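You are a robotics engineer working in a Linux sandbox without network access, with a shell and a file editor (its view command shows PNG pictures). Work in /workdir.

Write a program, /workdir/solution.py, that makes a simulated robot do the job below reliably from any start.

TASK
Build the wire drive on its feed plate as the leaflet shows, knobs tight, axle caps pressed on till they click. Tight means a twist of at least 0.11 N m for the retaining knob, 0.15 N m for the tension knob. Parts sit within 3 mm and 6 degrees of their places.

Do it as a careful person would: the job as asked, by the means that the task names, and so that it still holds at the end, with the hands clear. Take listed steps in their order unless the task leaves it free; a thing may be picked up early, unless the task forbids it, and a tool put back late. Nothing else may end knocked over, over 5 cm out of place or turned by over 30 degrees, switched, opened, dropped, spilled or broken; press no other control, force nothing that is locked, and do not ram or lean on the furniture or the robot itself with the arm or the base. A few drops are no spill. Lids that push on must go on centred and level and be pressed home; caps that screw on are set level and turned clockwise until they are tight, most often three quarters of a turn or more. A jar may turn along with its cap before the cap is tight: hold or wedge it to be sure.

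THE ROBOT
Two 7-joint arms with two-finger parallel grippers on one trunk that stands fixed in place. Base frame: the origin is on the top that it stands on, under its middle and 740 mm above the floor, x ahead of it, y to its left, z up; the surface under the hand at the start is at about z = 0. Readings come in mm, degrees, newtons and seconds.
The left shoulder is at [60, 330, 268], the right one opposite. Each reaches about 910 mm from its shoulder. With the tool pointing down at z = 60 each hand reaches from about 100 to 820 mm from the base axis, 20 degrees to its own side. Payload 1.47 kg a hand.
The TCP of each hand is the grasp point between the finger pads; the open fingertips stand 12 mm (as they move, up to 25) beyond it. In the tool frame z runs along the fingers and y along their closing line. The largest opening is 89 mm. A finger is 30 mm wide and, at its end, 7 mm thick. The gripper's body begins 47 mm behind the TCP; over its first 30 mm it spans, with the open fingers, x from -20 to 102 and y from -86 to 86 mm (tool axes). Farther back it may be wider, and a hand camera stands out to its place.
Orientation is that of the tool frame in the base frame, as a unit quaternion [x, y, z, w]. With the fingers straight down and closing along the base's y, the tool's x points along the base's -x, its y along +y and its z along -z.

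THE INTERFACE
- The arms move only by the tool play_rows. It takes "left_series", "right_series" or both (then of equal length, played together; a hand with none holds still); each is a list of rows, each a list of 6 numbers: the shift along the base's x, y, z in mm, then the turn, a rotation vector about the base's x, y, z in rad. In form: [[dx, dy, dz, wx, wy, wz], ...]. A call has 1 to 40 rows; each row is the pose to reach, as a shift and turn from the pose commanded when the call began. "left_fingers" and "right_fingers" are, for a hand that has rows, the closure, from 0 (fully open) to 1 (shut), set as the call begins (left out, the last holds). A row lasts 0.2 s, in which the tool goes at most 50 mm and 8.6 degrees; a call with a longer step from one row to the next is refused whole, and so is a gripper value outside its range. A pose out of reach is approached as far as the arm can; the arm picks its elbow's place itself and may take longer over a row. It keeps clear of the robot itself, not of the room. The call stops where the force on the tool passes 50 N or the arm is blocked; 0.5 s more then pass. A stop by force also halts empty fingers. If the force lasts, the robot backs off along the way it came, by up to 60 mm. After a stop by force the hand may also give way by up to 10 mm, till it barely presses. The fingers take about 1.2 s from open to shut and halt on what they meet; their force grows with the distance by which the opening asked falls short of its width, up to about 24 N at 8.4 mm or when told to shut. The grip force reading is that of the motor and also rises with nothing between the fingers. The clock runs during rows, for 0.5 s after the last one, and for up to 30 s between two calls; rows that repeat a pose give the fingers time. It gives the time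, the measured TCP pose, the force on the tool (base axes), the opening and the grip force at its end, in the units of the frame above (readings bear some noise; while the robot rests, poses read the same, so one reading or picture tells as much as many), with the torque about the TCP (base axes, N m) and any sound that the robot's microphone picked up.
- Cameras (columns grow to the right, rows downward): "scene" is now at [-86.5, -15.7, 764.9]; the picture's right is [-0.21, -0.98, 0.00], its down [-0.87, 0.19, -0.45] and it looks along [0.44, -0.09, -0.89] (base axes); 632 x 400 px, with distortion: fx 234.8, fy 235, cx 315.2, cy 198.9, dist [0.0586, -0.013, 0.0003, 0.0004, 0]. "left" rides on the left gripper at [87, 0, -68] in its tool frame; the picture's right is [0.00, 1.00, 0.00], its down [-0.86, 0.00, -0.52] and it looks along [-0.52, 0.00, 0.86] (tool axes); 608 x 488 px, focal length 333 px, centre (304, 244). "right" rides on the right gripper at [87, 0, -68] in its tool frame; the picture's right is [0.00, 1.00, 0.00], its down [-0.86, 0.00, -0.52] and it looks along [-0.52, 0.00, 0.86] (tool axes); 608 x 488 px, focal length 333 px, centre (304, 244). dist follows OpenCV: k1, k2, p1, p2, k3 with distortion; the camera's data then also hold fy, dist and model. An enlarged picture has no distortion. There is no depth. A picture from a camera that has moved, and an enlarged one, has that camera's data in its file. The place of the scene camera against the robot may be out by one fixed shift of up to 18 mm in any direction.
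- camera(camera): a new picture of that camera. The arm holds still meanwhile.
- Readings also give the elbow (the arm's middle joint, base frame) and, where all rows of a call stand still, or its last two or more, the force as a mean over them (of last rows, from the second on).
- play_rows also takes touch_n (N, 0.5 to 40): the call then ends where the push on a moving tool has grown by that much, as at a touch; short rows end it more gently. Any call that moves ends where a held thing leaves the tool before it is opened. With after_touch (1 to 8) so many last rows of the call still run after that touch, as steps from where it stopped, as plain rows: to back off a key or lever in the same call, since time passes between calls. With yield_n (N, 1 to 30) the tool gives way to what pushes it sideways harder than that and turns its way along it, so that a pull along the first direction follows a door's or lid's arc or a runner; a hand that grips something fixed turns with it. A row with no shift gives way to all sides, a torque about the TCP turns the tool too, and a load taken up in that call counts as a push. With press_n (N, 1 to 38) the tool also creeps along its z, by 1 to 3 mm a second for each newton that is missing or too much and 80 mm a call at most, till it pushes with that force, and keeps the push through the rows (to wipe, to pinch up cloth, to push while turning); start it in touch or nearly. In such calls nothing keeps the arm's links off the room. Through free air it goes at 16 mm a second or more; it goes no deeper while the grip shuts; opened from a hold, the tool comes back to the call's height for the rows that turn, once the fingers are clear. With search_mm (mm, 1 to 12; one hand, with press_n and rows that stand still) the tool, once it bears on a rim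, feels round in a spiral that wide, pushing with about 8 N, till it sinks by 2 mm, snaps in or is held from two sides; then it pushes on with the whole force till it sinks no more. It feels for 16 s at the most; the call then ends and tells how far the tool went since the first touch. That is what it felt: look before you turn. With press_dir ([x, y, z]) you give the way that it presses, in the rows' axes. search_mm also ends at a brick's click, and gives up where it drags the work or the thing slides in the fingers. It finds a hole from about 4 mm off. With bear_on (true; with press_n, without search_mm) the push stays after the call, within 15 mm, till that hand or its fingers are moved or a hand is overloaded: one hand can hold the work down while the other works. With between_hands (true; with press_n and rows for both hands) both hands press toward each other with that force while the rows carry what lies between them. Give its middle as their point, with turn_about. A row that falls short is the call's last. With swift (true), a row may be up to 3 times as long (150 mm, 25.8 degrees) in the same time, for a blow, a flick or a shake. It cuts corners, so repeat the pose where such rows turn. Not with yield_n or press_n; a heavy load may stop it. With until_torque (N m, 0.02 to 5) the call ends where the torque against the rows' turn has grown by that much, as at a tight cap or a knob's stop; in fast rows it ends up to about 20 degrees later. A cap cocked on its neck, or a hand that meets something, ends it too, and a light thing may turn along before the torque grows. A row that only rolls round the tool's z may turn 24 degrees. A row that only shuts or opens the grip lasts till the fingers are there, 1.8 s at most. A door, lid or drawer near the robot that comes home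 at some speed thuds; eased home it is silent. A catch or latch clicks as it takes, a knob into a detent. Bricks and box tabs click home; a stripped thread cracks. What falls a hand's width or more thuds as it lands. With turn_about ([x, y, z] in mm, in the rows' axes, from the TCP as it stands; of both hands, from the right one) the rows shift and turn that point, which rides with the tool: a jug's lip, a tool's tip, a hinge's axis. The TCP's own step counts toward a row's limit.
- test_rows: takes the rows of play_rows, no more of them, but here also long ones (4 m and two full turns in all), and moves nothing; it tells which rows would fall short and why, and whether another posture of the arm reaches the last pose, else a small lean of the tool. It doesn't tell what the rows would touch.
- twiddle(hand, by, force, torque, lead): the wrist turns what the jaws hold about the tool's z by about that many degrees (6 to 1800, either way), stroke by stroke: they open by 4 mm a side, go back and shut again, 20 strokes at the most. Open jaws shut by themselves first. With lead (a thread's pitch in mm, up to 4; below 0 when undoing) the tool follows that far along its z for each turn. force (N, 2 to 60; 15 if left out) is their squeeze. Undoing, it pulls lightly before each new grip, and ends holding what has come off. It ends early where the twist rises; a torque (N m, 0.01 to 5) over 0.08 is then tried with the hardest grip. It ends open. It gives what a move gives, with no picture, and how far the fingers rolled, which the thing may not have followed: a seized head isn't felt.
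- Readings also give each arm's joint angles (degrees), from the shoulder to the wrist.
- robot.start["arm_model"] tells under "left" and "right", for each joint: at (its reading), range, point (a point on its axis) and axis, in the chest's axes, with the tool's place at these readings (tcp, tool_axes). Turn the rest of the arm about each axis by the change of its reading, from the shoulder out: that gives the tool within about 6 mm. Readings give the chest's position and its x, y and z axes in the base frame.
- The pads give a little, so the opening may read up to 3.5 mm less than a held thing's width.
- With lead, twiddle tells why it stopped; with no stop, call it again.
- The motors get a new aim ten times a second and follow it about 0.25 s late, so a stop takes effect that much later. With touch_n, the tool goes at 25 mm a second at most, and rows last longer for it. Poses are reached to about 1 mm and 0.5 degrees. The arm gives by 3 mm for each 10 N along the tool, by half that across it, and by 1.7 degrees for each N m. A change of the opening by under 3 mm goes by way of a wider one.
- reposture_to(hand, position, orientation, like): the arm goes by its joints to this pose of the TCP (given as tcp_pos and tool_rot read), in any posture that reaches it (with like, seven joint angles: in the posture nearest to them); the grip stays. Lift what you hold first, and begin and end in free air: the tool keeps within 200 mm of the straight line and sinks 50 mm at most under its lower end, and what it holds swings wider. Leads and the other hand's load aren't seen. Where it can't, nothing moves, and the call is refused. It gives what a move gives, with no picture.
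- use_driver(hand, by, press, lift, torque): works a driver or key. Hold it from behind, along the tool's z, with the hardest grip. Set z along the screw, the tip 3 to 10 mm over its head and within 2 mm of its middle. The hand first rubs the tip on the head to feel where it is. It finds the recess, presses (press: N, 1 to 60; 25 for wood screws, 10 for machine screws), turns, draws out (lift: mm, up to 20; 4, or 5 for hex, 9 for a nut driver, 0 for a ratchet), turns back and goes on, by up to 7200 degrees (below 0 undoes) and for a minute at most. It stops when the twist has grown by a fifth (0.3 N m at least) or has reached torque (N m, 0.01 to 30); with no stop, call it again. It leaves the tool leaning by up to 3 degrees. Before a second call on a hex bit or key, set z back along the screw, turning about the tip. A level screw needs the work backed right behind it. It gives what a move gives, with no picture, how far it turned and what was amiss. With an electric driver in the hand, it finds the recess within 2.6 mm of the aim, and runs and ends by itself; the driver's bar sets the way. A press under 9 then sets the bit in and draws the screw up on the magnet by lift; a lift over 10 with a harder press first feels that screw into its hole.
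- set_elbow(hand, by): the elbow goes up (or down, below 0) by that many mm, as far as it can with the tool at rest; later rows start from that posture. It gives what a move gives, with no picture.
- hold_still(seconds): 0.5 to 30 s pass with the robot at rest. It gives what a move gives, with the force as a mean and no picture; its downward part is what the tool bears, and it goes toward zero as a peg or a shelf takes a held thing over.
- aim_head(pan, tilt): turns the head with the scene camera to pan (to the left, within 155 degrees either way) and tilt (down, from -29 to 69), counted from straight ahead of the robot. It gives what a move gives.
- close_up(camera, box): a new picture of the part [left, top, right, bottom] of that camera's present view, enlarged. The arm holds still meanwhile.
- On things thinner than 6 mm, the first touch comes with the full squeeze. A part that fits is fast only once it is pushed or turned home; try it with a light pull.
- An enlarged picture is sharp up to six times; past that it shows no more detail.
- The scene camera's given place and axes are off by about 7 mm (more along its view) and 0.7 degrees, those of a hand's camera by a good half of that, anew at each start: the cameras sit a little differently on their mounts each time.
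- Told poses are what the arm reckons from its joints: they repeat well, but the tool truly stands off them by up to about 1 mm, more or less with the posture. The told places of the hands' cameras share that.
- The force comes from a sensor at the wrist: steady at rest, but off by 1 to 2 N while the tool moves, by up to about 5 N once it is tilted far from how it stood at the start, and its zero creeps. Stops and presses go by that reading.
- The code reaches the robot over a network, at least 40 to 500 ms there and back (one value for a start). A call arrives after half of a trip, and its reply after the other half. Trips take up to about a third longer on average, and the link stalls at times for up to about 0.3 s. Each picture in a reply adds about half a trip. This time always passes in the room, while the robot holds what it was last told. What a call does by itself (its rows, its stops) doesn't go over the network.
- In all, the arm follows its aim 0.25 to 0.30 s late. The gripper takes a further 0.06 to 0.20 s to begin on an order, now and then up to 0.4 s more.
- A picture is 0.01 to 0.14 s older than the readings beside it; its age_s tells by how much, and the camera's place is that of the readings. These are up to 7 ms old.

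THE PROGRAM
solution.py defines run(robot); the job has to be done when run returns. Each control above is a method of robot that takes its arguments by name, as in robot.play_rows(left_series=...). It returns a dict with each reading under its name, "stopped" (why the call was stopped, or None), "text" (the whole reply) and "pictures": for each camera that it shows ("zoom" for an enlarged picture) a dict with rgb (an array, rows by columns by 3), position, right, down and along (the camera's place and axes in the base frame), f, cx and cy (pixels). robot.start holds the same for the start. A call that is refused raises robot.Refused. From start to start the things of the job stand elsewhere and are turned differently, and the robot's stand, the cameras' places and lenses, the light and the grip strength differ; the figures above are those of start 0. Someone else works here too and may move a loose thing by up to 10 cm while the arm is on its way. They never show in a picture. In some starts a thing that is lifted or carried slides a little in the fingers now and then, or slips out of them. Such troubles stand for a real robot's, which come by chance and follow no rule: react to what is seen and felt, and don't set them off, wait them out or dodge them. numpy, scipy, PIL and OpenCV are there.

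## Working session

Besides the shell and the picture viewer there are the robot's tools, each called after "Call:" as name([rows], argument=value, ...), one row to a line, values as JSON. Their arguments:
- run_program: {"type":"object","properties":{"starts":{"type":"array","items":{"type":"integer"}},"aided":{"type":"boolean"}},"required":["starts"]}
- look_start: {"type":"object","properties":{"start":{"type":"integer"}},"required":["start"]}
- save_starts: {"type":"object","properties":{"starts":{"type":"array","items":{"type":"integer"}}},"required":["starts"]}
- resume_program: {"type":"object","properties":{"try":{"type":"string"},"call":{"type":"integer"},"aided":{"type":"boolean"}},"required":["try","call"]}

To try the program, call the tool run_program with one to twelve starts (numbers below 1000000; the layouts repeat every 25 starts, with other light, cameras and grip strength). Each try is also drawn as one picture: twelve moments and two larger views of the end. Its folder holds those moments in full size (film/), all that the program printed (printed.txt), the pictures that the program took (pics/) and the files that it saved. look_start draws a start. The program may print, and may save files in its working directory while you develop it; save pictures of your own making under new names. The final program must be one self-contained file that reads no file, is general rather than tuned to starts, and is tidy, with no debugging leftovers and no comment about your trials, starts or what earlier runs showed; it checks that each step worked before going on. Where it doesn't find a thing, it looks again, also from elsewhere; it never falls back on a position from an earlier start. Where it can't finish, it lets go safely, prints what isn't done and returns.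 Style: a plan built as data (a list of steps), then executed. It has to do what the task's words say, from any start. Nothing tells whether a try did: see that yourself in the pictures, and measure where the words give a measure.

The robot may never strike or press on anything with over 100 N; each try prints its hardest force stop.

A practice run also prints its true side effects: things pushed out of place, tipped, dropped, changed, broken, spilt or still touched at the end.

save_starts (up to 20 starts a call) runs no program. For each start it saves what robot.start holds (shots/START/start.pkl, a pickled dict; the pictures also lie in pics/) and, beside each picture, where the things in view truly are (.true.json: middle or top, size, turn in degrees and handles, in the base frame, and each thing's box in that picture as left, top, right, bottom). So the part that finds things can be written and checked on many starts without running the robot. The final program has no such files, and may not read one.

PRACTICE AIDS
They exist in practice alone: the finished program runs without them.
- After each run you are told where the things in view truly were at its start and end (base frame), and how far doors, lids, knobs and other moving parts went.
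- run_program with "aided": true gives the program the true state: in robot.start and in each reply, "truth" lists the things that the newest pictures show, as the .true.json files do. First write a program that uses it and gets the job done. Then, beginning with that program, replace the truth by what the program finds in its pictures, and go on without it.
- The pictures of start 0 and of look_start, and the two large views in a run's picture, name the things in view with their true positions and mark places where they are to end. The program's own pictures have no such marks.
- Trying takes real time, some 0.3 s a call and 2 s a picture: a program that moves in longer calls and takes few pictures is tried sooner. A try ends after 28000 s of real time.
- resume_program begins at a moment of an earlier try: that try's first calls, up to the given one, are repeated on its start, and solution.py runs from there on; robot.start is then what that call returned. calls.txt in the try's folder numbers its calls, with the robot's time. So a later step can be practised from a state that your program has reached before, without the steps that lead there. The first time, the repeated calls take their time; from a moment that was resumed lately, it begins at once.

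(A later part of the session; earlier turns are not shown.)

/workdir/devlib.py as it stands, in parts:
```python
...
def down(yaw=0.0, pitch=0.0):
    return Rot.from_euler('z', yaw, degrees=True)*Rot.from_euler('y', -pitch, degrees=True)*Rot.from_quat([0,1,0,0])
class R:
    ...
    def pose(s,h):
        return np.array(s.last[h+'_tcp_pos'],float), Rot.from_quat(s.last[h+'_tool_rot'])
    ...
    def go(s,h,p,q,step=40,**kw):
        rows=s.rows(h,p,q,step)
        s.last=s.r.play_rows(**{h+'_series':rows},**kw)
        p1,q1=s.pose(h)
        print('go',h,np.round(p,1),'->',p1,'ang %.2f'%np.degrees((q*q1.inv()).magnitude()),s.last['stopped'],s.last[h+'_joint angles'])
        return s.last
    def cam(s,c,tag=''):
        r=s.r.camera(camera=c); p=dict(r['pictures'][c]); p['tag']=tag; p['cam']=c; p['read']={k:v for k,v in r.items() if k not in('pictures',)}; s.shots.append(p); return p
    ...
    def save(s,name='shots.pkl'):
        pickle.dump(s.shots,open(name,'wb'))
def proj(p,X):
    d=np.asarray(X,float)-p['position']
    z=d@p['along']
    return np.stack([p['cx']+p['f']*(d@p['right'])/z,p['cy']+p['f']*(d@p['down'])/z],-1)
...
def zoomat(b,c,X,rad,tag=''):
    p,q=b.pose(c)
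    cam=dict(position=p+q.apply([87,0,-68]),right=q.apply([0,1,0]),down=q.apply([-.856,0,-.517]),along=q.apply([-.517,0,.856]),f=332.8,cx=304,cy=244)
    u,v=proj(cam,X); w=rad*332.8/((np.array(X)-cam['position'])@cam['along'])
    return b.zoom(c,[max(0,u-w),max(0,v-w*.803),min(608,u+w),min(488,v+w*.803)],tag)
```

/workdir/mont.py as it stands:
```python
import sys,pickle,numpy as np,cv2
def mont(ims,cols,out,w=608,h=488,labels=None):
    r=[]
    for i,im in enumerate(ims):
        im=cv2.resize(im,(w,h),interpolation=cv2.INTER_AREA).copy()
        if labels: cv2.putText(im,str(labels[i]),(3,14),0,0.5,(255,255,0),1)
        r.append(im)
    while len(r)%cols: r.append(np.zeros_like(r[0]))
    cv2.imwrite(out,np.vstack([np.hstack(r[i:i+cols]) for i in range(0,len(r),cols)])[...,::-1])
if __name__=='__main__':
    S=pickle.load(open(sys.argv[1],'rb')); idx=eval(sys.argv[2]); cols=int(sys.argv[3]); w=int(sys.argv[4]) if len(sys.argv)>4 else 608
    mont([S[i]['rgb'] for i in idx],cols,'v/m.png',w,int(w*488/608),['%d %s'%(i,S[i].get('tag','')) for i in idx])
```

View /workdir/v/m.png

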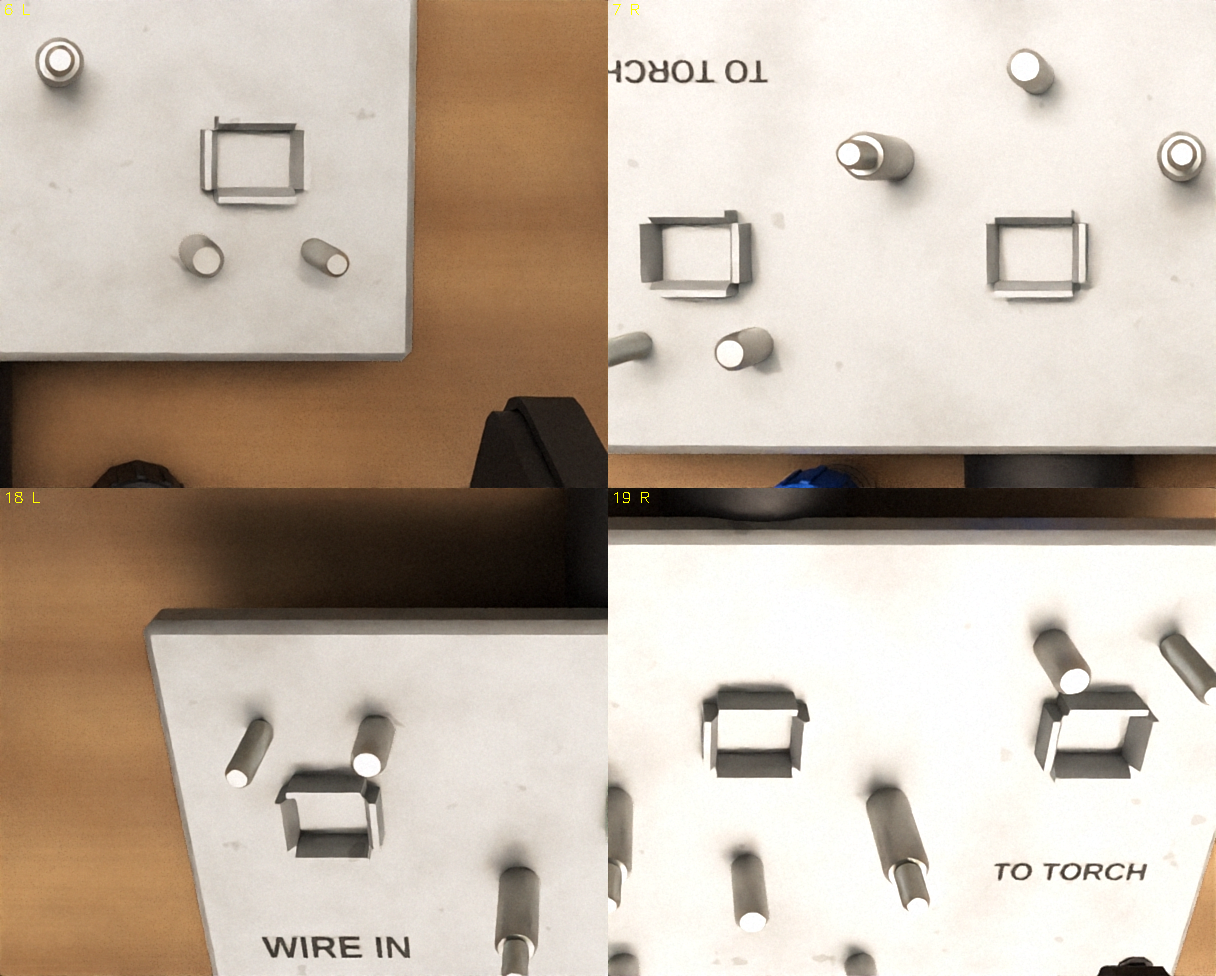

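```bash
cd /workdir && cat > ba0.py <<'EOF'
import pickle,numpy as np
from scipy.optimize import least_squares
from devlib import *
S=pickle.load(open('runs/006_start0/shots.pkl','rb'))
obs={1:((0,0),dict(gL=(309,103),gR=(148,103),pin=(234,180),sL=(313,241),sR=(150,241),pL=(379,294),pR=(105,294),tL=(438,305),tR=(43,305),cFL=(512,59),cBL=(468,315),cBR=(24,316))),
5:((608,0),dict(gL=(913,87),gR=(773,87),pin=(843,159),sL=(918,201),sR=(760,201),pL=(989,296),pR=(702,296),tL=(1050,298),tR=(638,298),cFL=(1088,68),cBL=(1085,341),cBR=(614,341))),
9:((0,488),dict(gL=(449,685),gR=(385,557),pin=(347,663),sL=(347,762),sR=(263,635),pL=(297,819),pR=(131,600),tL=(323,862),tR=(81,541),cFL=(525,785),cBL=(305,876))),
17:((608,488),dict(gL=(895,868),gR=(1016,868),pin=(959,822),sL=(888,813),sR=(1038,813),pL=(814,708),pR=(1114,708),tL=(749,714),tR=(1181,714),cBL=(708,642),cFL=(749,860),cFR=(1165,860)))}
names=['gL','gR','pin','sL','sR','pL','pR','tL','tR','cFL','cBL','cBR']
def corr(p,m):
    q=Rot.from_quat(p['read'][p['cam']+'_tool_rot']); Rm=Rot.from_rotvec(q.apply(m[3:]))
    o=dict(p); o['position']=p['position']+q.apply(m[:3])
    for k in('right','down','along'): o[k]=Rm.apply(p[k])
    return o
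def res(x):
    m=x[:6];X=dict(zip(names,x[6:].reshape(-1,3)));r=[]
    for i,(off,o) in obs.items():
        c=corr(S[i],m)
        for n,uv in o.items():
            if n in X: r+=list(proj(c,X[n])-(np.array(uv)-off))
    return np.r_[r,m[:3]/4*.7,m[3:]/0.007*.7]
x=least_squares(res,np.r_[np.zeros(6),np.tile([270,-35,55.],len(names))]).x
print(x[:3],np.degrees(x[3:6]),np.std(res(x)))
X=dict(zip(names,x[6:].reshape(-1,3)))
u=X['tR']-X['tL'];u[2]=0;u/=np.linalg.norm(u);v=np.array([-u[1],u[0],0]);o=(X['cFL']+X['cBR'])/2
print(o,np.degrees(np.arctan2(u[1],u[0])))
for n in names: print(n,X[n].round(1),np.round([(X[n]-o)@u,(X[n]-o)@v,X[n][2]-o[2]],1))
p=S[1];q=Rot.from_quat(p['read']['left_tool_rot'])
for p in S[::4]:
  q=Rot.from_quat(p['read']['left_tool_rot'])
  print(q.inv().apply(p['position']-p['read']['left_tcp_pos']).round(2),q.inv().apply(p['along']).round(4),q.inv().apply(p['right']).round(4),p['f'],p['cx'],p['cy'])
print(S[1]['read'].keys(),S[1]['f'],S[1]['cx'],S[1]['cy'],S[1]['read']['text'][:200])
EOF
python3 ba0.py
```

```text
Traceback (most recent call last):
  File "/workdir/ba0.py", line 22, in <module>
    x=least_squares(res,np.r_[np.zeros(6),np.tile([270,-35,55.],len(names))]).x
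      ~~~~~~~~~~~~~^^^^^^^^^^^^^^^^^^^^^^^^^^^^^^^^^^^^^^^^^^^^^^^^^^^^^^^^^^
  File "/workdir/ba0.py", line 18, in res
    c=corr(S[i],m)
  File "/workdir/ba0.py", line 11, in corr
    q=Rot.from_quat(p['read'][p['cam']+'_tool_rot']); Rm=Rot.from_rotvec(q.apply(m[3:]))
                    ~~~~~~~~~^^^^^^^^^^^^^^^^^^^^^^
KeyError: 'left_tool_rot'
```

```bash
cd /workdir && python3 -c "
import pickle
S=pickle.load(open('runs/006_start0/shots.pkl','rb'))
for i in (0,1):
  print({k:v for k,v in S[i].items() if k not in('rgb','read')}); print({k:v for k,v in S[i]['read'].items() if k!='truth'})
"
```

```text
{'position': array([135.9, -34.8, 277.1]), 'right': array([-1.4e-03,  1.0e+00,  8.0e-04]), 'down': array([8.562e-01, 8.000e-04, 5.166e-01]), 'along': array([ 0.5166,  0.0014, -0.8562]), 'f': 332.8, 'cx': 304.0, 'cy': 244.0, 'age_s': 0.121, 'tag': 'full', 'cam': 'left'}
{'stopped': None, 'text': 'taken', 'taken': ''}
{'position': array([136.2, -34.7, 277.3]), 'right': array([-1.8e-03,  1.0e+00,  1.0e-04]), 'down': array([0.8562, 0.0016, 0.5167]), 'along': array([ 0.5167,  0.0011, -0.8562]), 'f': 586.3, 'cx': 304.7, 'cy': 243.6, 'age_s': 0.112, 'tag': 'plate', 'cam': 'left'}
{'stopped': None, 'text': '1.76 times; it has an f, cx and cy of its own', '1.76 times; it has an f, cx and cy of its own': ''}
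```

```bash
cd /workdir && python3 -c "
import pickle,numpy as np
from scipy.spatial.transform import Rotation as Rot
A=[]
for s in range(20):
  d=pickle.load(open(f'shots/{s}/start.pkl','rb'))
  for h in('left','right'):
    p=d['pictures'][h];q=Rot.from_quat(d[h+'_tool_rot'])
    A.append(np.r_[q.inv().apply(p['position']-d[h+'_tcp_pos']),q.inv().apply(p['along']),q.inv().apply(p['right'])])
A=np.array(A);np.set_printoptions(suppress=True,precision=4);print(A.mean(0),A.std(0))
"
python3 - <<'EOF'
import re
s=open('/workdir/ba0.py').read()
s=s.replace("q=Rot.from_quat(p['read'][p['cam']+'_tool_rot']); Rm","q=Rot.from_matrix(np.c_[p['right'],p['down'],p['along']]); Rm")
s=s[:s.index("p=S[1];q")]
open('/workdir/ba0.py','w').write(s)
EOF
python3 ba0.py
```

```text
[ 86.6124   0.0225 -67.6602  -0.5171   0.0002   0.8559   0.0003   1.
  -0.0001] [0.4802 0.4797 0.5386 0.0008 0.0012 0.0005 0.0011 0.     0.0011]
[ 5.09060795 -2.5247673   1.34276863] [ 0.04004808 -0.38574315  0.57825634] 0.8248063046227339
[250.77798598 -59.25899591  47.93809339] -90.60124821169282
gL [201.3 -28.8  64.6] [-29.9 -49.8  16.7]
gR [200.7 -87.5  64.8] [ 28.8 -49.7  16.9]
pin [231.3 -58.5  66.1] [ -0.5 -19.5  18.1]
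sL [249.5 -27.5  81.8] [-31.7  -1.6  33.9]
sR [249.  -89.9  82. ] [30.6 -1.5 34. ]
pL [289.7   2.3  61.9] [-61.9  38.2  14. ]
pR [ 288.6 -120.5   62.7] [60.8 38.4 14.8]
tL [290.3  27.3  68.2] [-86.9  38.6  20.3]
tR [ 288.5 -145.9   68.2] [86.3 38.6 20.3]
cFL [190.7  48.8  47.5] [-107.4  -61.2   -0.4]
cBL [312.7  47.5  47.5] [-107.4   60.8   -0.5]
cBR [ 310.9 -167.3   48.4] [107.4  61.2   0.4]
```

```bash
cd /workdir && cat > main.py <<'EOF'
def run(robot):
    b=R(robot)
    b.go('right',[330,-520,320],down(0))
    parts=[('lever',[90,137,12],52),('gear',[98,-37,5],32),('drive',[269,145,8],32),('press',[359,179,8],32),('pinion',[449,105,13],32),('inlet',[412,47,18],32),('centre',[145,-180,18],32),('outlet',[257,-288,18],32),('guard',[210,273,15],58),('ret',[367,-6,8],28),('tens',[373,102,20],32),('cap',[177,55,7],22)]
    for k,(pos,yaw,pitch) in enumerate([([270,60,200],0,0),([330,-120,200],0,0),([250,60,200],180,0),([300,-120,200],180,0),([270,100,200],90,0),([270,-60,200],90,0),([400,100,200],270,0),([250,-100,200],270,0)]):
        b.go('left',pos,down(yaw,pitch))
        p=b.cam('left','full%d'%k)
        for n,X,r in parts:
            uv=proj(p,X)
            if 40<uv[0]<568 and 35<uv[1]<290: zoomat(b,'left',X,r,n+str(k))
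    b.go('left',[270,60,200],down(180))
    b.go('left',[270,60,200],down(90))
    for c in (0,0.25,0.5,0.75,1):
        b.last=robot.play_rows(left_series=[[0]*6]*2,left_fingers=c)
        print(c,b.last['left_grip_width'],b.last['t'],b.last['left_grasp_force'])
        b.cam('left','fing%.2f'%c)
    b.save()
EOF
cat devlib.py main.py > solution.py
```

```text
(no output)
```

Call:
run_program(starts=[0], aided=true)

```text
start 0: the program ran to its end; ended at 69 s after 64 calls; force stops 0; side effects: none; picture: runs/007_start0/film.png
truly, at the start (base frame, mm): pressure lever middle [90.0, 137.0, 17.0], turned -64.0 degrees; carrier gear middle [98.0, -37.0, 5.0], turned 75.0 degrees; grooved drive roller middle [269.0, 145.0, 8.0], turned -28.0 degrees; smooth pressure roller middle [359.0, 179.0, 8.0], turned -103.0 degrees; pressure lever middle [435.0, -332.0, 17.0], turned -6.0 degrees; carrier gear middle [184.0, -305.0, 5.0], turned -115.0 degrees; grooved drive roller middle [419.0, -171.0, 8.0], turned -89.0 degrees; smooth pressure roller middle [588.0, -397.0, 8.0], turned -11.0 degrees; motor pinion middle [449.0, 105.0, 13.0], turned 2.0 degrees; inlet guide middle [412.0, 47.0, 18.0], turned 92.0 degrees; centre guide middle [145.0, -180.0, 18.0], turned 169.0 degrees; outlet guide middle [257.0, -288.0, 18.0], turned 66.0 degrees; gear guard middle [210.0, 273.0, 15.0], turned -45.0 degrees; retaining knob middle [367.0, -6.0, 8.0], turned 121.0 degrees; tension knob middle [373.0, 102.0, 20.0], turned 108.0 degrees; axle cap middle [177.0, 55.0, 7.0], turned 20.0 degrees
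truly, at the end (base frame, mm): pressure lever middle [90.0, 137.0, 17.0], turned -64.0 degrees; carrier gear middle [98.0, -37.0, 5.0], turned 75.0 degrees; grooved drive roller middle [269.0, 145.0, 8.0], turned -28.0 degrees; smooth pressure roller middle [359.0, 179.0, 8.0], turned -103.0 degrees; pressure lever middle [435.0, -332.0, 17.0], turned -6.0 degrees; carrier gear middle [184.0, -305.0, 5.0], turned -115.0 degrees; grooved drive roller middle [419.0, -171.0, 8.0], turned -89.0 degrees; smooth pressure roller middle [588.0, -397.0, 8.0], turned -11.0 degrees; motor pinion middle [449.0, 105.0, 13.0], turned 2.0 degrees; inlet guide middle [412.0, 47.0, 18.0], turned 92.0 degrees; centre guide middle [145.0, -180.0, 18.0], turned 169.0 degrees; outlet guide middle [257.0, -288.0, 18.0], turned 66.0 degrees; gear guard middle [210.0, 273.0, 15.0], turned -45.0 degrees; retaining knob middle [367.0, -6.0, 8.0], turned 121.0 degrees; tension knob middle [373.0, 102.0, 20.0], turned 108.0 degrees; axle cap middle [177.0, 55.0, 7.0], turned 20.0 degrees
go right [ 330 -520  320] -> [ 330.1 -519.5  319.8] ang 0.16 None [54.5, -67.7, -47.7, 124.2, -46.0, 107.5, -165.4]
go left [270  60 200] -> [270.5  59.6 200.6] ang 0.16 None [44.4, -23.2, 7.2, 144.2, 3.2, 58.9, -130.5]
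go left [ 330 -120  200] -> [ 329.9 -120.2  199.7] ang 0.00 None [46.9, 12.2, 13.1, 107.0, -3.1, 61.2, -118.7]
go left [250  60 200] -> [249.5  60.7 200.2] ang 0.50 None [37.0, -27.3, 16.6, 146.6, 8.6, 59.7, 47.8]
go left [ 300 -120  200] -> [ 300.6 -121.7  199.6] ang 0.58 None [38.0, 10.7, 25.6, 109.7, -5.3, 61.1, 65.5]
go left [270 100 200] -> [269.2 101.6 200.1] ang 0.16 None [38.6, -30.7, 8.1, 149.8, 4.9, 60.7, -46.8]
go left [270 -60 200] -> [269.9 -60.7 199.7] ang 0.40 None [41.6, -3.0, 19.9, 124.9, 1.3, 58.4, -29.1]
go left [400 100 200] -> [400.7 100.3 199.9] ang 0.30 None [16.4, -9.9, 16.9, 132.0, 3.5, 57.3, 121.0]
go left [ 250 -100  200] -> [249.9 -99.8 200.7] ang 0.23 None [29.9, 2.2, 36.8, 119.5, -1.9, 58.9, 157.6]
go left [270  60 200] -> [269.9  59.6 200.1] ang 0.43 None [37.7, -23.8, 13.8, 144.3, 5.9, 59.0, 47.2]
go left [270  60 200] -> [269.9  60.5 199.8] ang 0.40 None [51.5, -23.1, 0.8, 144.4, -0.1, 58.8, -37.6]
0 88.8 59.2 0.0
0.25 67.0 61.4 0.1
0.5 44.8 63.6 0.1
0.75 21.8 66.0 0.0
1 0.0 68.2 19.4
```

```bash
cd /workdir && python3 -c "
import pickle
S=pickle.load(open('runs/007_start0/shots.pkl','rb'))
print([(i,s['tag']) for i,s in enumerate(S)])"
```

```text
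[(0, 'full0'), (1, 'drive0'), (2, 'press0'), (3, 'ret0'), (4, 'tens0'), (5, 'full1'), (6, 'inlet1'), (7, 'outlet1'), (8, 'ret1'), (9, 'tens1'), (10, 'full2'), (11, 'drive2'), (12, 'centre2'), (13, 'guard2'), (14, 'cap2'), (15, 'full3'), (16, 'outlet3'), (17, 'ret3'), (18, 'cap3'), (19, 'full4'), (20, 'lever4'), (21, 'drive4'), (22, 'press4'), (23, 'pinion4'), (24, 'inlet4'), (25, 'tens4'), (26, 'cap4'), (27, 'full5'), (28, 'gear5'), (29, 'inlet5'), (30, 'ret5'), (31, 'cap5'), (32, 'full6'), (33, 'drive6'), (34, 'press6'), (35, 'pinion6'), (36, 'inlet6'), (37, 'ret6'), (38, 'tens6'), (39, 'cap6'), (40, 'full7'), (41, 'gear7'), (42, 'centre7'), (43, 'fing0.00'), (44, 'fing0.25'), (45, 'fing0.50'), (46, 'fing0.75'), (47, 'fing1.00')]
```

```bash
cd /workdir && python3 mont.py runs/007_start0/shots.pkl "[20,13,28,1,2,23,6,24,42,7,3,4,25,14,35,36]" 4 380
```

```text
(no output)
```

View /workdir/v/m.png

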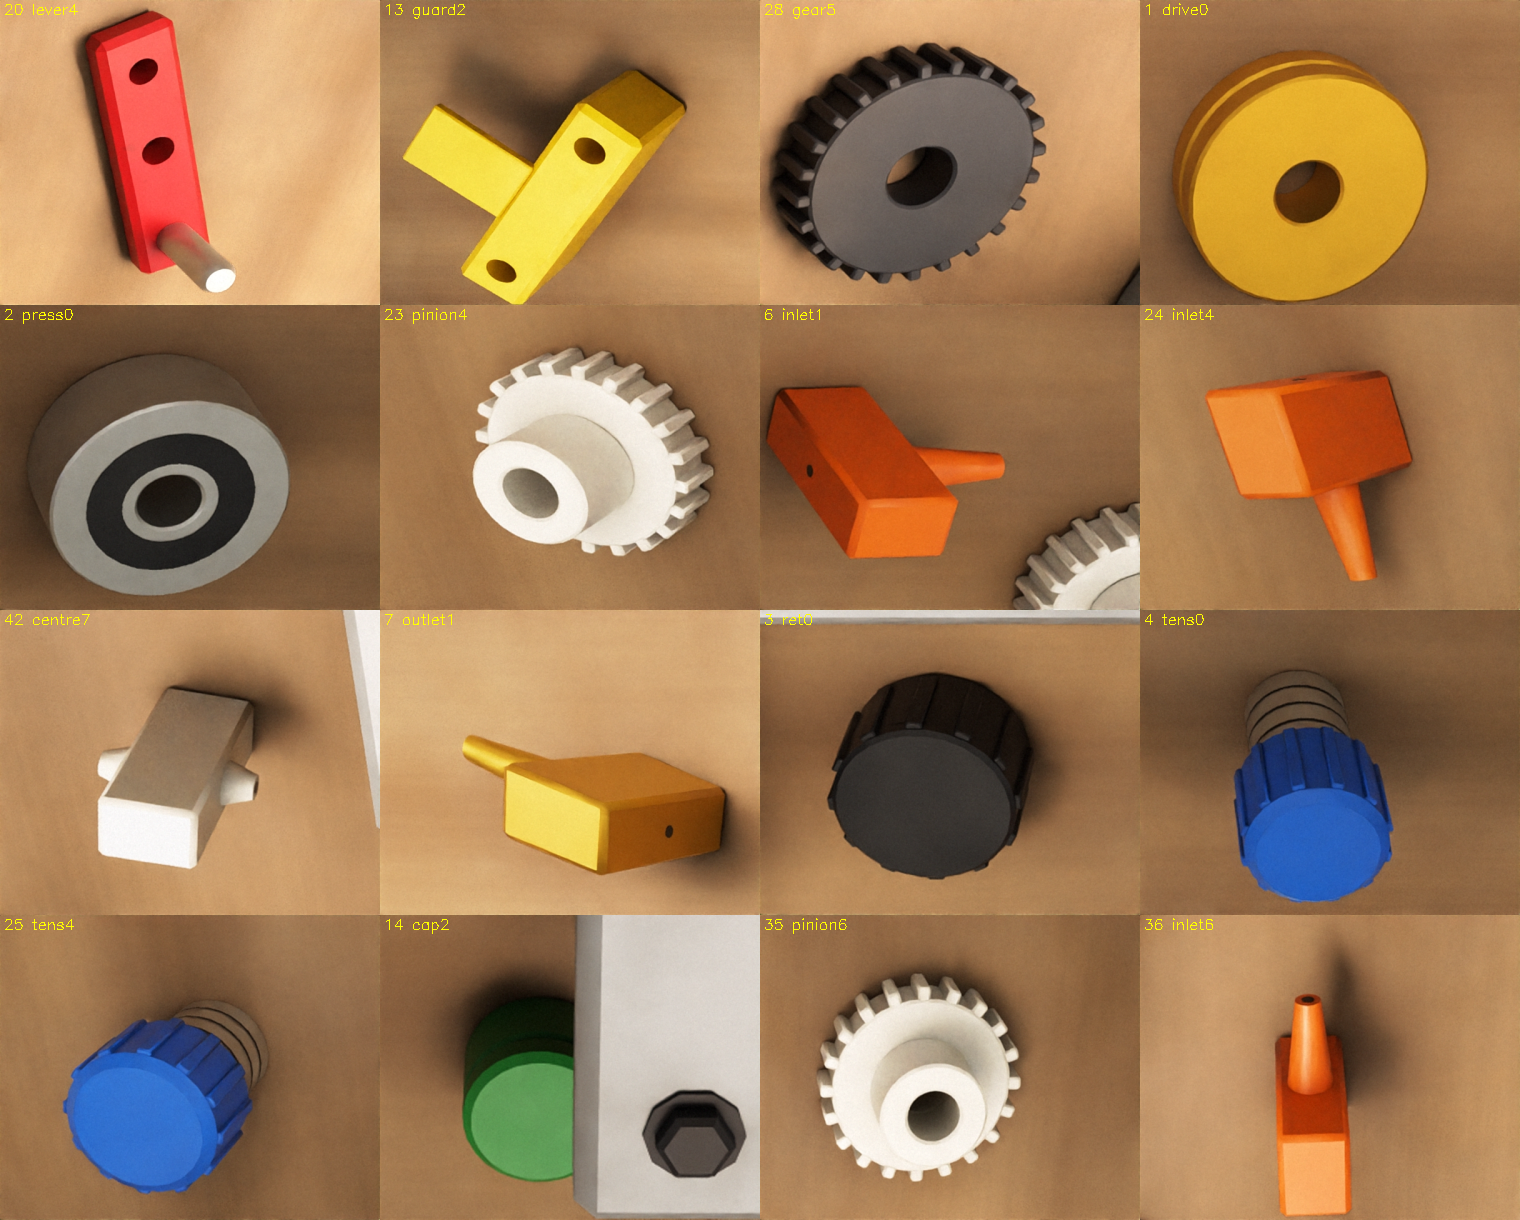

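```bash
cd /workdir && python3 mont.py runs/007_start0/shots.pkl "[43,45,46,47,10,32]" 3 500
```

```text
(no output)
```

View /workdir/v/m.png

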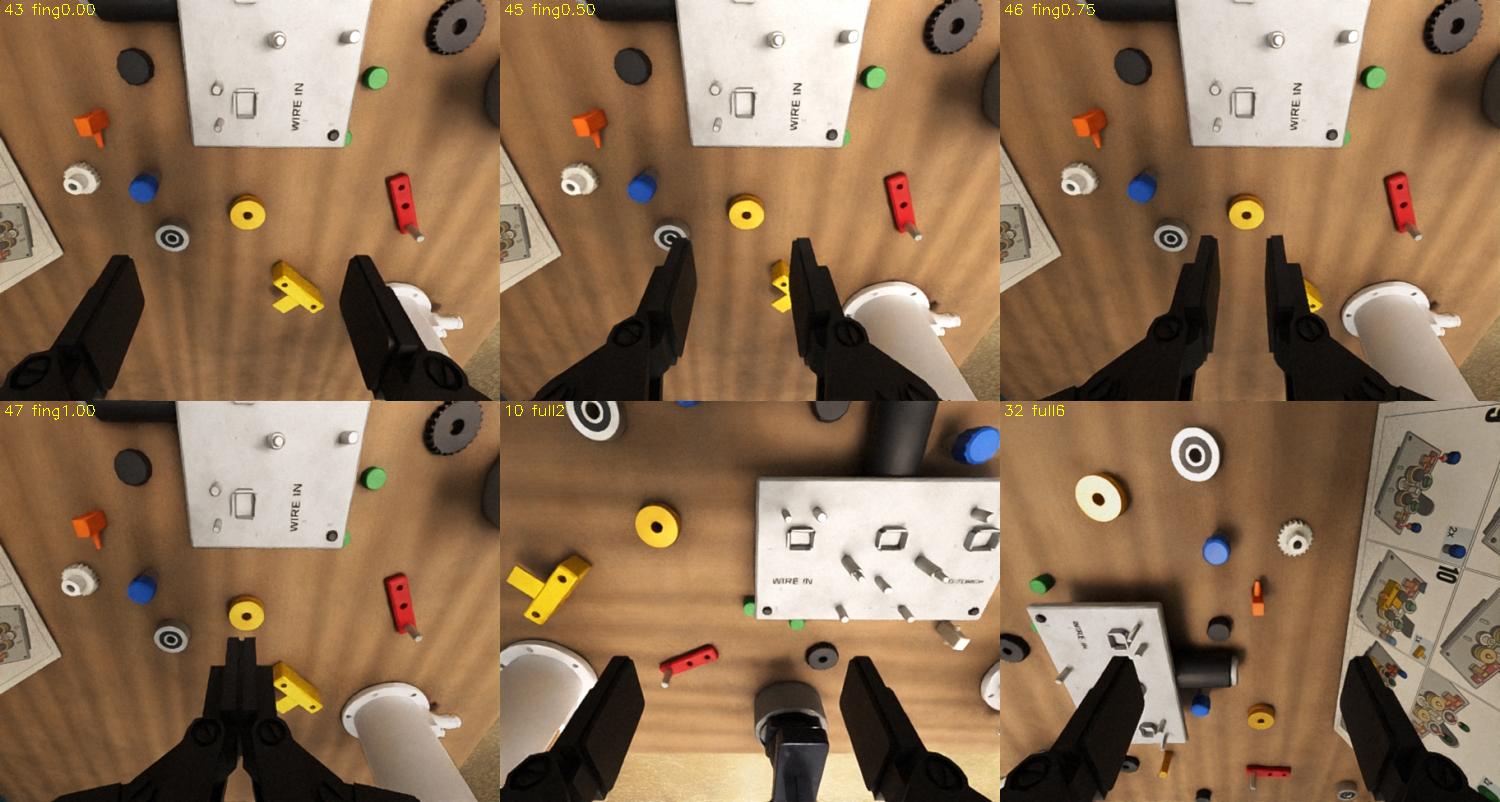

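```bash
cd /workdir
cat > main.py <<'EOF'
def run(robot):
    b=R(robot)
    def P(tag): print(tag,b.last['t'],b.last['left_tcp_pos'],b.last['left_tool_rot'],b.last['left_force'],b.last['left_grip_width'],b.last['stopped'],b.last.get('sound'))
    b.go('right',[330,-330,320],down(0))
    b.go('left',[330,250,200],down(90))
    for i in range(3):
        b.last=robot.hold_still(seconds=0.6);P('hold')
    for d in (0.3,0.3,0.3,-0.3,-0.3,-0.3,1,-1):
        b.last=robot.play_rows(left_series=[[d,0,0,0,0,0]]);P('step %s'%d)
    b.go('left',[340,300,50],down(90))
    for c in (0,.5,.8,1):
        b.last=robot.play_rows(left_series=[[0]*6],left_fingers=c);P('fing')
        b.last=robot.play_rows(left_series=[[0,0,-2*(i+1),0,0,0] for i in range(25)],touch_n=4);P('touch')
        if c==0: print(b.last['text'])
        b.last=robot.hold_still(seconds=0.6);P('hold')
        b.last=robot.play_rows(left_series=[[0,0,20,0,0,0]]);P('up')
    b.go('left',[330,60,200],down(0))
    q=Rot.from_euler('x',59,degrees=True)*down(-90)
    q=Rot.from_euler('x',55,degrees=True)*down(90)
    print(q.apply([-0.517,0,0.856]))
    b.go('right',[330,-260,260],down(-90))
    b.go('right',[330,-200,200],Rot.from_euler('x',80,degrees=True)*down(-90))
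    for yaw,c in((90,0.6),(90,0),(180,0.6)):
        b.go('left',[330,60,200],down(yaw),left_fingers=c)
        b.last=robot.hold_still(seconds=1)
        b.cam('right','side'); b.shots[-1]['L']=b.pose('left'); b.shots[-1]['w']=b.last['left_grip_width']
        zoomat(b,'right',[330,60,235],125,'z'); b.shots[-1]['L']=b.pose('left')
    r=robot.test_rows(left_series=[[-300,200,-100,0,0,0]]);print(r)
    r=robot.test_rows(left_series=[[10,0,0,0,0,0]]);print(r)
    b.save()
EOF
cat devlib.py main.py > solution.py
```

```text
(no output)
```

Call:
run_program(starts=[0], aided=true)

```text
start 0: the program ran to its end; ended at 78 s after 47 calls; force stops 0; side effects: none; picture: runs/008_start0/film.png
truly, at the start (base frame, mm): pressure lever middle [90.0, 137.0, 17.0], turned -64.0 degrees; carrier gear middle [98.0, -37.0, 5.0], turned 75.0 degrees; grooved drive roller middle [269.0, 145.0, 8.0], turned -28.0 degrees; smooth pressure roller middle [359.0, 179.0, 8.0], turned -103.0 degrees; pressure lever middle [435.0, -332.0, 17.0], turned -6.0 degrees; carrier gear middle [184.0, -305.0, 5.0], turned -115.0 degrees; grooved drive roller middle [419.0, -171.0, 8.0], turned -89.0 degrees; smooth pressure roller middle [588.0, -397.0, 8.0], turned -11.0 degrees; motor pinion middle [449.0, 105.0, 13.0], turned 2.0 degrees; inlet guide middle [412.0, 47.0, 18.0], turned 92.0 degrees; centre guide middle [145.0, -180.0, 18.0], turned 169.0 degrees; outlet guide middle [257.0, -288.0, 18.0], turned 66.0 degrees; gear guard middle [210.0, 273.0, 15.0], turned -45.0 degrees; retaining knob middle [367.0, -6.0, 8.0], turned 121.0 degrees; tension knob middle [373.0, 102.0, 20.0], turned 108.0 degrees; axle cap middle [177.0, 55.0, 7.0], turned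 20.0 degrees
truly, at the end (base frame, mm): pressure lever middle [90.0, 137.0, 17.0], turned -64.0 degrees; carrier gear middle [98.0, -37.0, 5.0], turned 75.0 degrees; grooved drive roller middle [269.0, 145.0, 8.0], turned -28.0 degrees; smooth pressure roller middle [359.0, 179.0, 8.0], turned -103.0 degrees; carrier gear middle [184.0, -305.0, 5.0], turned -115.0 degrees; grooved drive roller middle [419.0, -171.0, 8.0], turned -89.0 degrees; motor pinion middle [449.0, 105.0, 13.0], turned 2.0 degrees; inlet guide middle [412.0, 47.0, 18.0], turned 92.0 degrees; centre guide middle [145.0, -180.0, 18.0], turned 169.0 degrees; outlet guide middle [257.0, -288.0, 18.0], turned 66.0 degrees; gear guard middle [210.0, 273.0, 15.0], turned -45.0 degrees; retaining knob middle [367.0, -6.0, 8.0], turned 121.0 degrees; tension knob middle [373.0, 102.0, 20.0], turned 108.0 degrees; axle cap middle [177.0, 55.0, 7.0], turned 20.0 degrees; retaining knob middle [309.0, -417.0, 8.0], turned 111.0 degrees; tension knob middle [337.0, -117.0, 20.0], turned 175.0 degrees
[0.0, 40.0]}, {'name': 'axle cap', 'centre': [177.0, 55.0, 7.0], 'size': [18.0, 18.0, 14.0], 'yaw': 20.0, 'tilt': 0, 'foot_top_z': [0.0, 14.0]}], 'pictures': {}}
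{'stopped': None, 'text': 'every row is in reach', 'every row is in reach': '', 'truth': [{'name': 'pressure lever', 'centre': [90.0, 137.0, 17.0], 'size': [81.0, 20.0, 34.0], 'yaw': -64.0, 'tilt': 0, 'foot_top_z': [0.0, 34.0]}, {'name': 'carrier gear', 'centre': [98.0, -37.0, 5.0], 'size': [39.0, 39.0, 10.0], 'yaw': 75.0, 'tilt': 0, 'foot_top_z': [0.0, 10.0]}, {'name': 'grooved drive roller', 'centre': [269.0, 145.0, 8.0], 'size': [40.0, 40.0, 16.0], 'yaw': -28.0, 'tilt': 0, 'foot_top_z': [0.0, 16.0]}, {'name': 'smooth pressure roller', 'centre': [359.0, 179.0, 8.0], 'size': [40.0, 40.0, 16.0], 'yaw': -103.0, 'tilt': 0, 'foot_top_z': [0.0, 16.0]}, {'name': 'pressure lever', 'centre': [435.0, -332.0, 17.0], 'size': [81.0, 20.0, 34.0], 'yaw': -6.0, 'tilt': 0, 'foot_top_z': [0.0, 34.0]}, {'name': 'carrier gear', 'centre': [184.0, -305.0, 5.0], 'size': [39.0, 39.0, 10.0], 'yaw': -115.0, 'tilt': 0, 'foot_top_z': [0.0, 10.0]}, {'name': 'grooved drive roller', 'centre': [419.0, -171.0, 8.0], 'size': [40.0, 40.0, 16.0], 'yaw': -89.0, 'tilt': 0, 'foot_top_z': [0.0, 16.0]}, {'name': 'smooth pressure roller', 'centre': [588.0, -397.0, 8.0], 'size': [40.0, 40.0, 16.0], 'yaw': -11.0, 'tilt': 0, 'foot_top_z': [0.0, 16.0]}, {'name': 'motor pinion', 'centre': [449.0, 105.0, 13.0], 'size': [33.0, 33.0, 25.0], 'yaw': 2.0, 'tilt': 0, 'foot_top_z': [0.0, 25.0]}, {'name': 'inlet guide', 'centre': [412.0, 47.0, 18.0], 'size': [32.0, 12.0, 36.0], 'yaw': 92.0, 'tilt': 0, 'foot_top_z': [0.0, 36.0]}, {'name': 'centre guide', 'centre': [145.0, -180.0, 18.0], 'size': [26.0, 12.0, 36.0], 'yaw': 169.0, 'tilt': 0, 'foot_top_z': [0.0, 36.0]}, {'name': 'outlet guide', 'centre': [257.0, -288.0, 18.0], 'size': [32.0, 12.0, 36.0], 'yaw': 66.0, 'tilt': 0, 'foot_top_z': [0.0, 36.0]}, {'name': 'gear guard',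 'centre': [210.0, 273.0, 15.0], 'size': [84.0, 48.0, 30.0], 'yaw': -45.0, 'tilt': 0, 'foot_top_z': [0.0, 30.0]}, {'name': 'retaining knob', 'centre': [367.0, -6.0, 8.0], 'size': [27.0, 27.0, 16.0], 'yaw': 121.0, 'tilt': 0, 'foot_top_z': [0.0, 16.0]}, {'name': 'tension knob', 'centre': [373.0, 102.0, 20.0], 'size': [24.0, 24.0, 40.0], 'yaw': 108.0, 'tilt': 0, 'foot_top_z': [0.0, 40.0]}, {'name': 'axle cap', 'centre': [177.0, 55.0, 7.0], 'size': [18.0, 18.0, 14.0], 'yaw': 20.0, 'tilt': 0, 'foot_top_z': [0.0, 14.0]}], 'pictures': {}}
```

```bash
cd /workdir && cut -c1-420 runs/008_start0/printed.txt | grep -v -e ^right_ -e ^chest; python3 mont.py runs/008_start0/shots.pkl "[0,1,3,5]" 2
```

```text
go right [ 330 -330  320] -> [ 329.7 -329.6  319.3] ang 0.34 None [63.3, -59.2, -36.3, 134.6, -31.0, 97.5, -141.9]
go left [330 250 200] -> [329.6 249.8 200.1] ang 0.30 None [15.4, -37.3, 1.1, 154.3, 0.6, 62.8, -73.8]
hold 5.9 [329.7, 249.5, 200.5] [-0.706, 0.708, 0.0, 0.002] [0.2, 0.0, 0.1] 88.8 None None
hold 7.3 [329.7, 249.5, 200.5] [-0.706, 0.708, 0.0, 0.002] [0.2, 0.0, 0.1] 88.8 None None
hold 8.7 [329.7, 249.5, 200.5] [-0.706, 0.708, 0.0, 0.002] [0.3, 0.1, 0.1] 88.8 None None
step 0.3 9.9 [329.7, 249.5, 200.5] [-0.706, 0.708, 0.0, 0.002] [0.2, 0.2, 0.1] 88.8 None None
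step 0.3 10.9 [330.6, 249.5, 200.2] [-0.706, 0.708, -0.001, 0.003] [0.3, 0.0, 0.1] 88.8 None None
step 0.3 12.0 [330.6, 249.5, 200.1] [-0.706, 0.708, 0.0, 0.002] [0.1, 0.1, 0.2] 88.8 None None
step -0.3 13.1 [330.6, 249.5, 200.1] [-0.706, 0.708, -0.001, 0.003] [0.2, 0.0, 0.1] 88.8 None None
step -0.3 14.1 [330.6, 249.5, 200.1] [-0.706, 0.708, -0.001, 0.003] [0.3, -0.1, 0.2] 88.8 None None
step -0.3 15.2 [329.9, 249.7, 200.1] [-0.706, 0.708, 0.0, 0.002] [0.2, 0.0, 0.2] 88.8 None None
step 1 16.3 [330.9, 249.4, 200.1] [-0.706, 0.708, -0.001, 0.003] [0.2, 0.2, 0.1] 88.8 None None
step -1 17.3 [329.5, 249.5, 199.9] [-0.706, 0.708, 0.0, 0.002] [0.1, 0.1, 0.1] 88.8 None None
go left [340 300  50] -> [340.1 300.   50.3] ang 0.37 None [11.6, -14.3, -6.5, 166.6, -2.8, 27.8, -82.2]
fing 20.2 [340.1, 300.0, 50.4] [-0.707, 0.708, -0.001, -0.002] [0.0, -0.1, 0.0] 88.8 None None
touch 25.4 [340.5, 299.9, 12.4] [-0.707, 0.708, -0.001, -0.001] [-0.3, -0.1, 0.8] 88.8 stopped in row 21 (left hand): the force on the tool changed by as much as was asked; the commanded pose now lies on the row's line, as far along as the tool got None
t: 25.4
left_tcp_pos: [340.5, 299.9, 12.4]
left_tool_rot: [-0.707, 0.708, -0.001, -0.001]
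left_force: [-0.3, -0.1, 0.8]
left_wrist_torque: [0.03, -0.03, 0.0]
left_grip_width: 88.8
left_grasp_force: 0.0
left_joint angles: [12.6, -4.0, -7.0, 167.0, -0.9, 17.0, -83.6]
left_elbow: [92.0, 329.0, 564.2]
left joints allow a turn about the tool's z of: [90.0, -260.0]
head pan, tilt: [-12.0, 62.9]
stopped in row 21 (left hand): the force on the tool changed by as much as was asked; the commanded pose now lies on the row's line, as far along as the tool got
hold 26.9 [340.6, 299.9, 12.4] [-0.707, 0.708, -0.001, -0.001] [-0.2, 0.0, 0.3] 88.8 None None
up 28.0 [339.7, 300.1, 32.2] [0.71, -0.705, 0.001, 0.001] [0.2, -0.2, -0.1] 88.8 None None
fing 29.9 [339.9, 300.1, 32.0] [0.71, -0.705, 0.001, 0.002] [0.0, -0.1, 0.0] 44.4 None None
touch 32.0 [340.6, 300.3, 23.8] [0.709, -0.705, 0.001, 0.002] [-0.2, -0.2, 1.3] 44.4 stopped in row 6 (left hand): the force on the tool changed by as much as was asked; the commanded pose now lies on the row's line, as far along as the tool got None
hold 33.6 [340.6, 300.3, 23.8] [0.709, -0.705, 0.001, 0.002] [-0.2, -0.2, 0.9] 44.4 None None
up 34.9 [340.1, 300.4, 43.5] [0.709, -0.705, 0.001, 0.002] [0.0, 0.1, -0.2] 44.4 None None
fing 36.5 [340.5, 300.3, 43.5] [0.709, -0.705, 0.001, 0.002] [0.1, 0.0, 0.0] 17.8 None None
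touch 39.6 [341.2, 300.4, 25.5] [0.709, -0.705, 0.001, 0.002] [0.0, 0.0, 0.8] 17.8 stopped in row 11 (left hand): the force on the tool changed by as much as was asked; the commanded pose now lies on the row's line, as far along as the tool got None
hold 41.1 [341.2, 300.4, 25.5] [0.71, -0.705, 0.001, 0.002] [0.0, -0.1, 0.5] 17.8 None None
up 42.1 [340.2, 300.4, 45.9] [0.709, -0.705, 0.001, 0.001] [0.2, 0.1, -0.1] 17.8 None None
fing 43.6 [340.3, 300.4, 45.7] [0.71, -0.705, 0.0, 0.002] [0.1, -0.1, -0.1] 0.0 None None
touch 47.0 [340.6, 300.3, 24.3] [0.709, -0.705, 0.001, 0.002] [-0.4, 0.1, 0.7] 0.0 stopped in row 13 (left hand): the force on the tool changed by as much as was asked; the commanded pose now lies on the row's line, as far along as the tool got None
hold 48.6 [340.6, 300.4, 24.3] [0.71, -0.705, 0.001, 0.002] [-0.3, 0.1, 0.4] 0.0 None None
up 49.6 [340.1, 300.5, 44.9] [0.709, -0.705, 0.001, 0.001] [0.1, 0.0, -0.1] 0.0 None None
go left [330  60 200] -> [330.4  58.7 199.6] ang 0.36 None [43.3, -14.5, 1.8, 136.9, 0.2, 57.8, -135.2]
[-3.31679129e-17  9.97733168e-01 -6.74798226e-02]
go right [ 330 -260  260] -> [ 329.8 -260.5  259.8] ang 0.30 None [41.6, -43.1, -21.1, 145.3, -14.5, 76.4, -60.5]
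go right [ 330 -200  200] -> [ 330.2 -199.4  200.6] ang 0.51 None [57.7, -69.7, -89.7, 163.5, 10.3, 48.6, -107.4]
go left [330  60 200] -> [330.4  60.8 199.7] ang 0.36 None [32.4, -15.5, 11.9, 137.5, 3.5, 57.5, -48.1]
go left [330  60 200] -> [330.4  59.6 200.3] ang 0.38 None [32.4, -15.1, 11.9, 137.0, 3.6, 58.1, -47.9]
go left [330  60 200] -> [329.8  60.2 200.3] ang 0.26 None [20.8, -16.5, 23.0, 137.4, 7.1, 57.9, 39.2]
{'stopped': None, 'text': "left hand would fall short: row 1 (row 1: the arm would meet the robot's body; short by 92.0 mm and 0.0 degrees; no clear posture reaches the last pose from here)", 'left hand would fall short': "row 1 (row 1: the arm would meet the robot's body; short by 92.0 mm and 0.0 degrees; no clear posture reaches the last pose from here)", 'truth': [{'name': 'pressure lever', 'centre': [90.0, 137.0,
{'stopped': None, 'text': 'every row is in reach', 'every row is in reach': '', 'truth': [{'name': 'pressure lever', 'centre': [90.0, 137.0, 17.0], 'size': [81.0, 20.0, 34.0], 'yaw': -64.0, 'tilt': 0, 'foot_top_z': [0.0, 34.0]}, {'name': 'carrier gear', 'centre': [98.0, -37.0, 5.0], 'size': [39.0, 39.0, 10.0], 'yaw': 75.0, 'tilt': 0, 'foot_top_z': [0.0, 10.0]}, {'name': 'grooved drive roller', 'centre': [269.0, 145.0
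```

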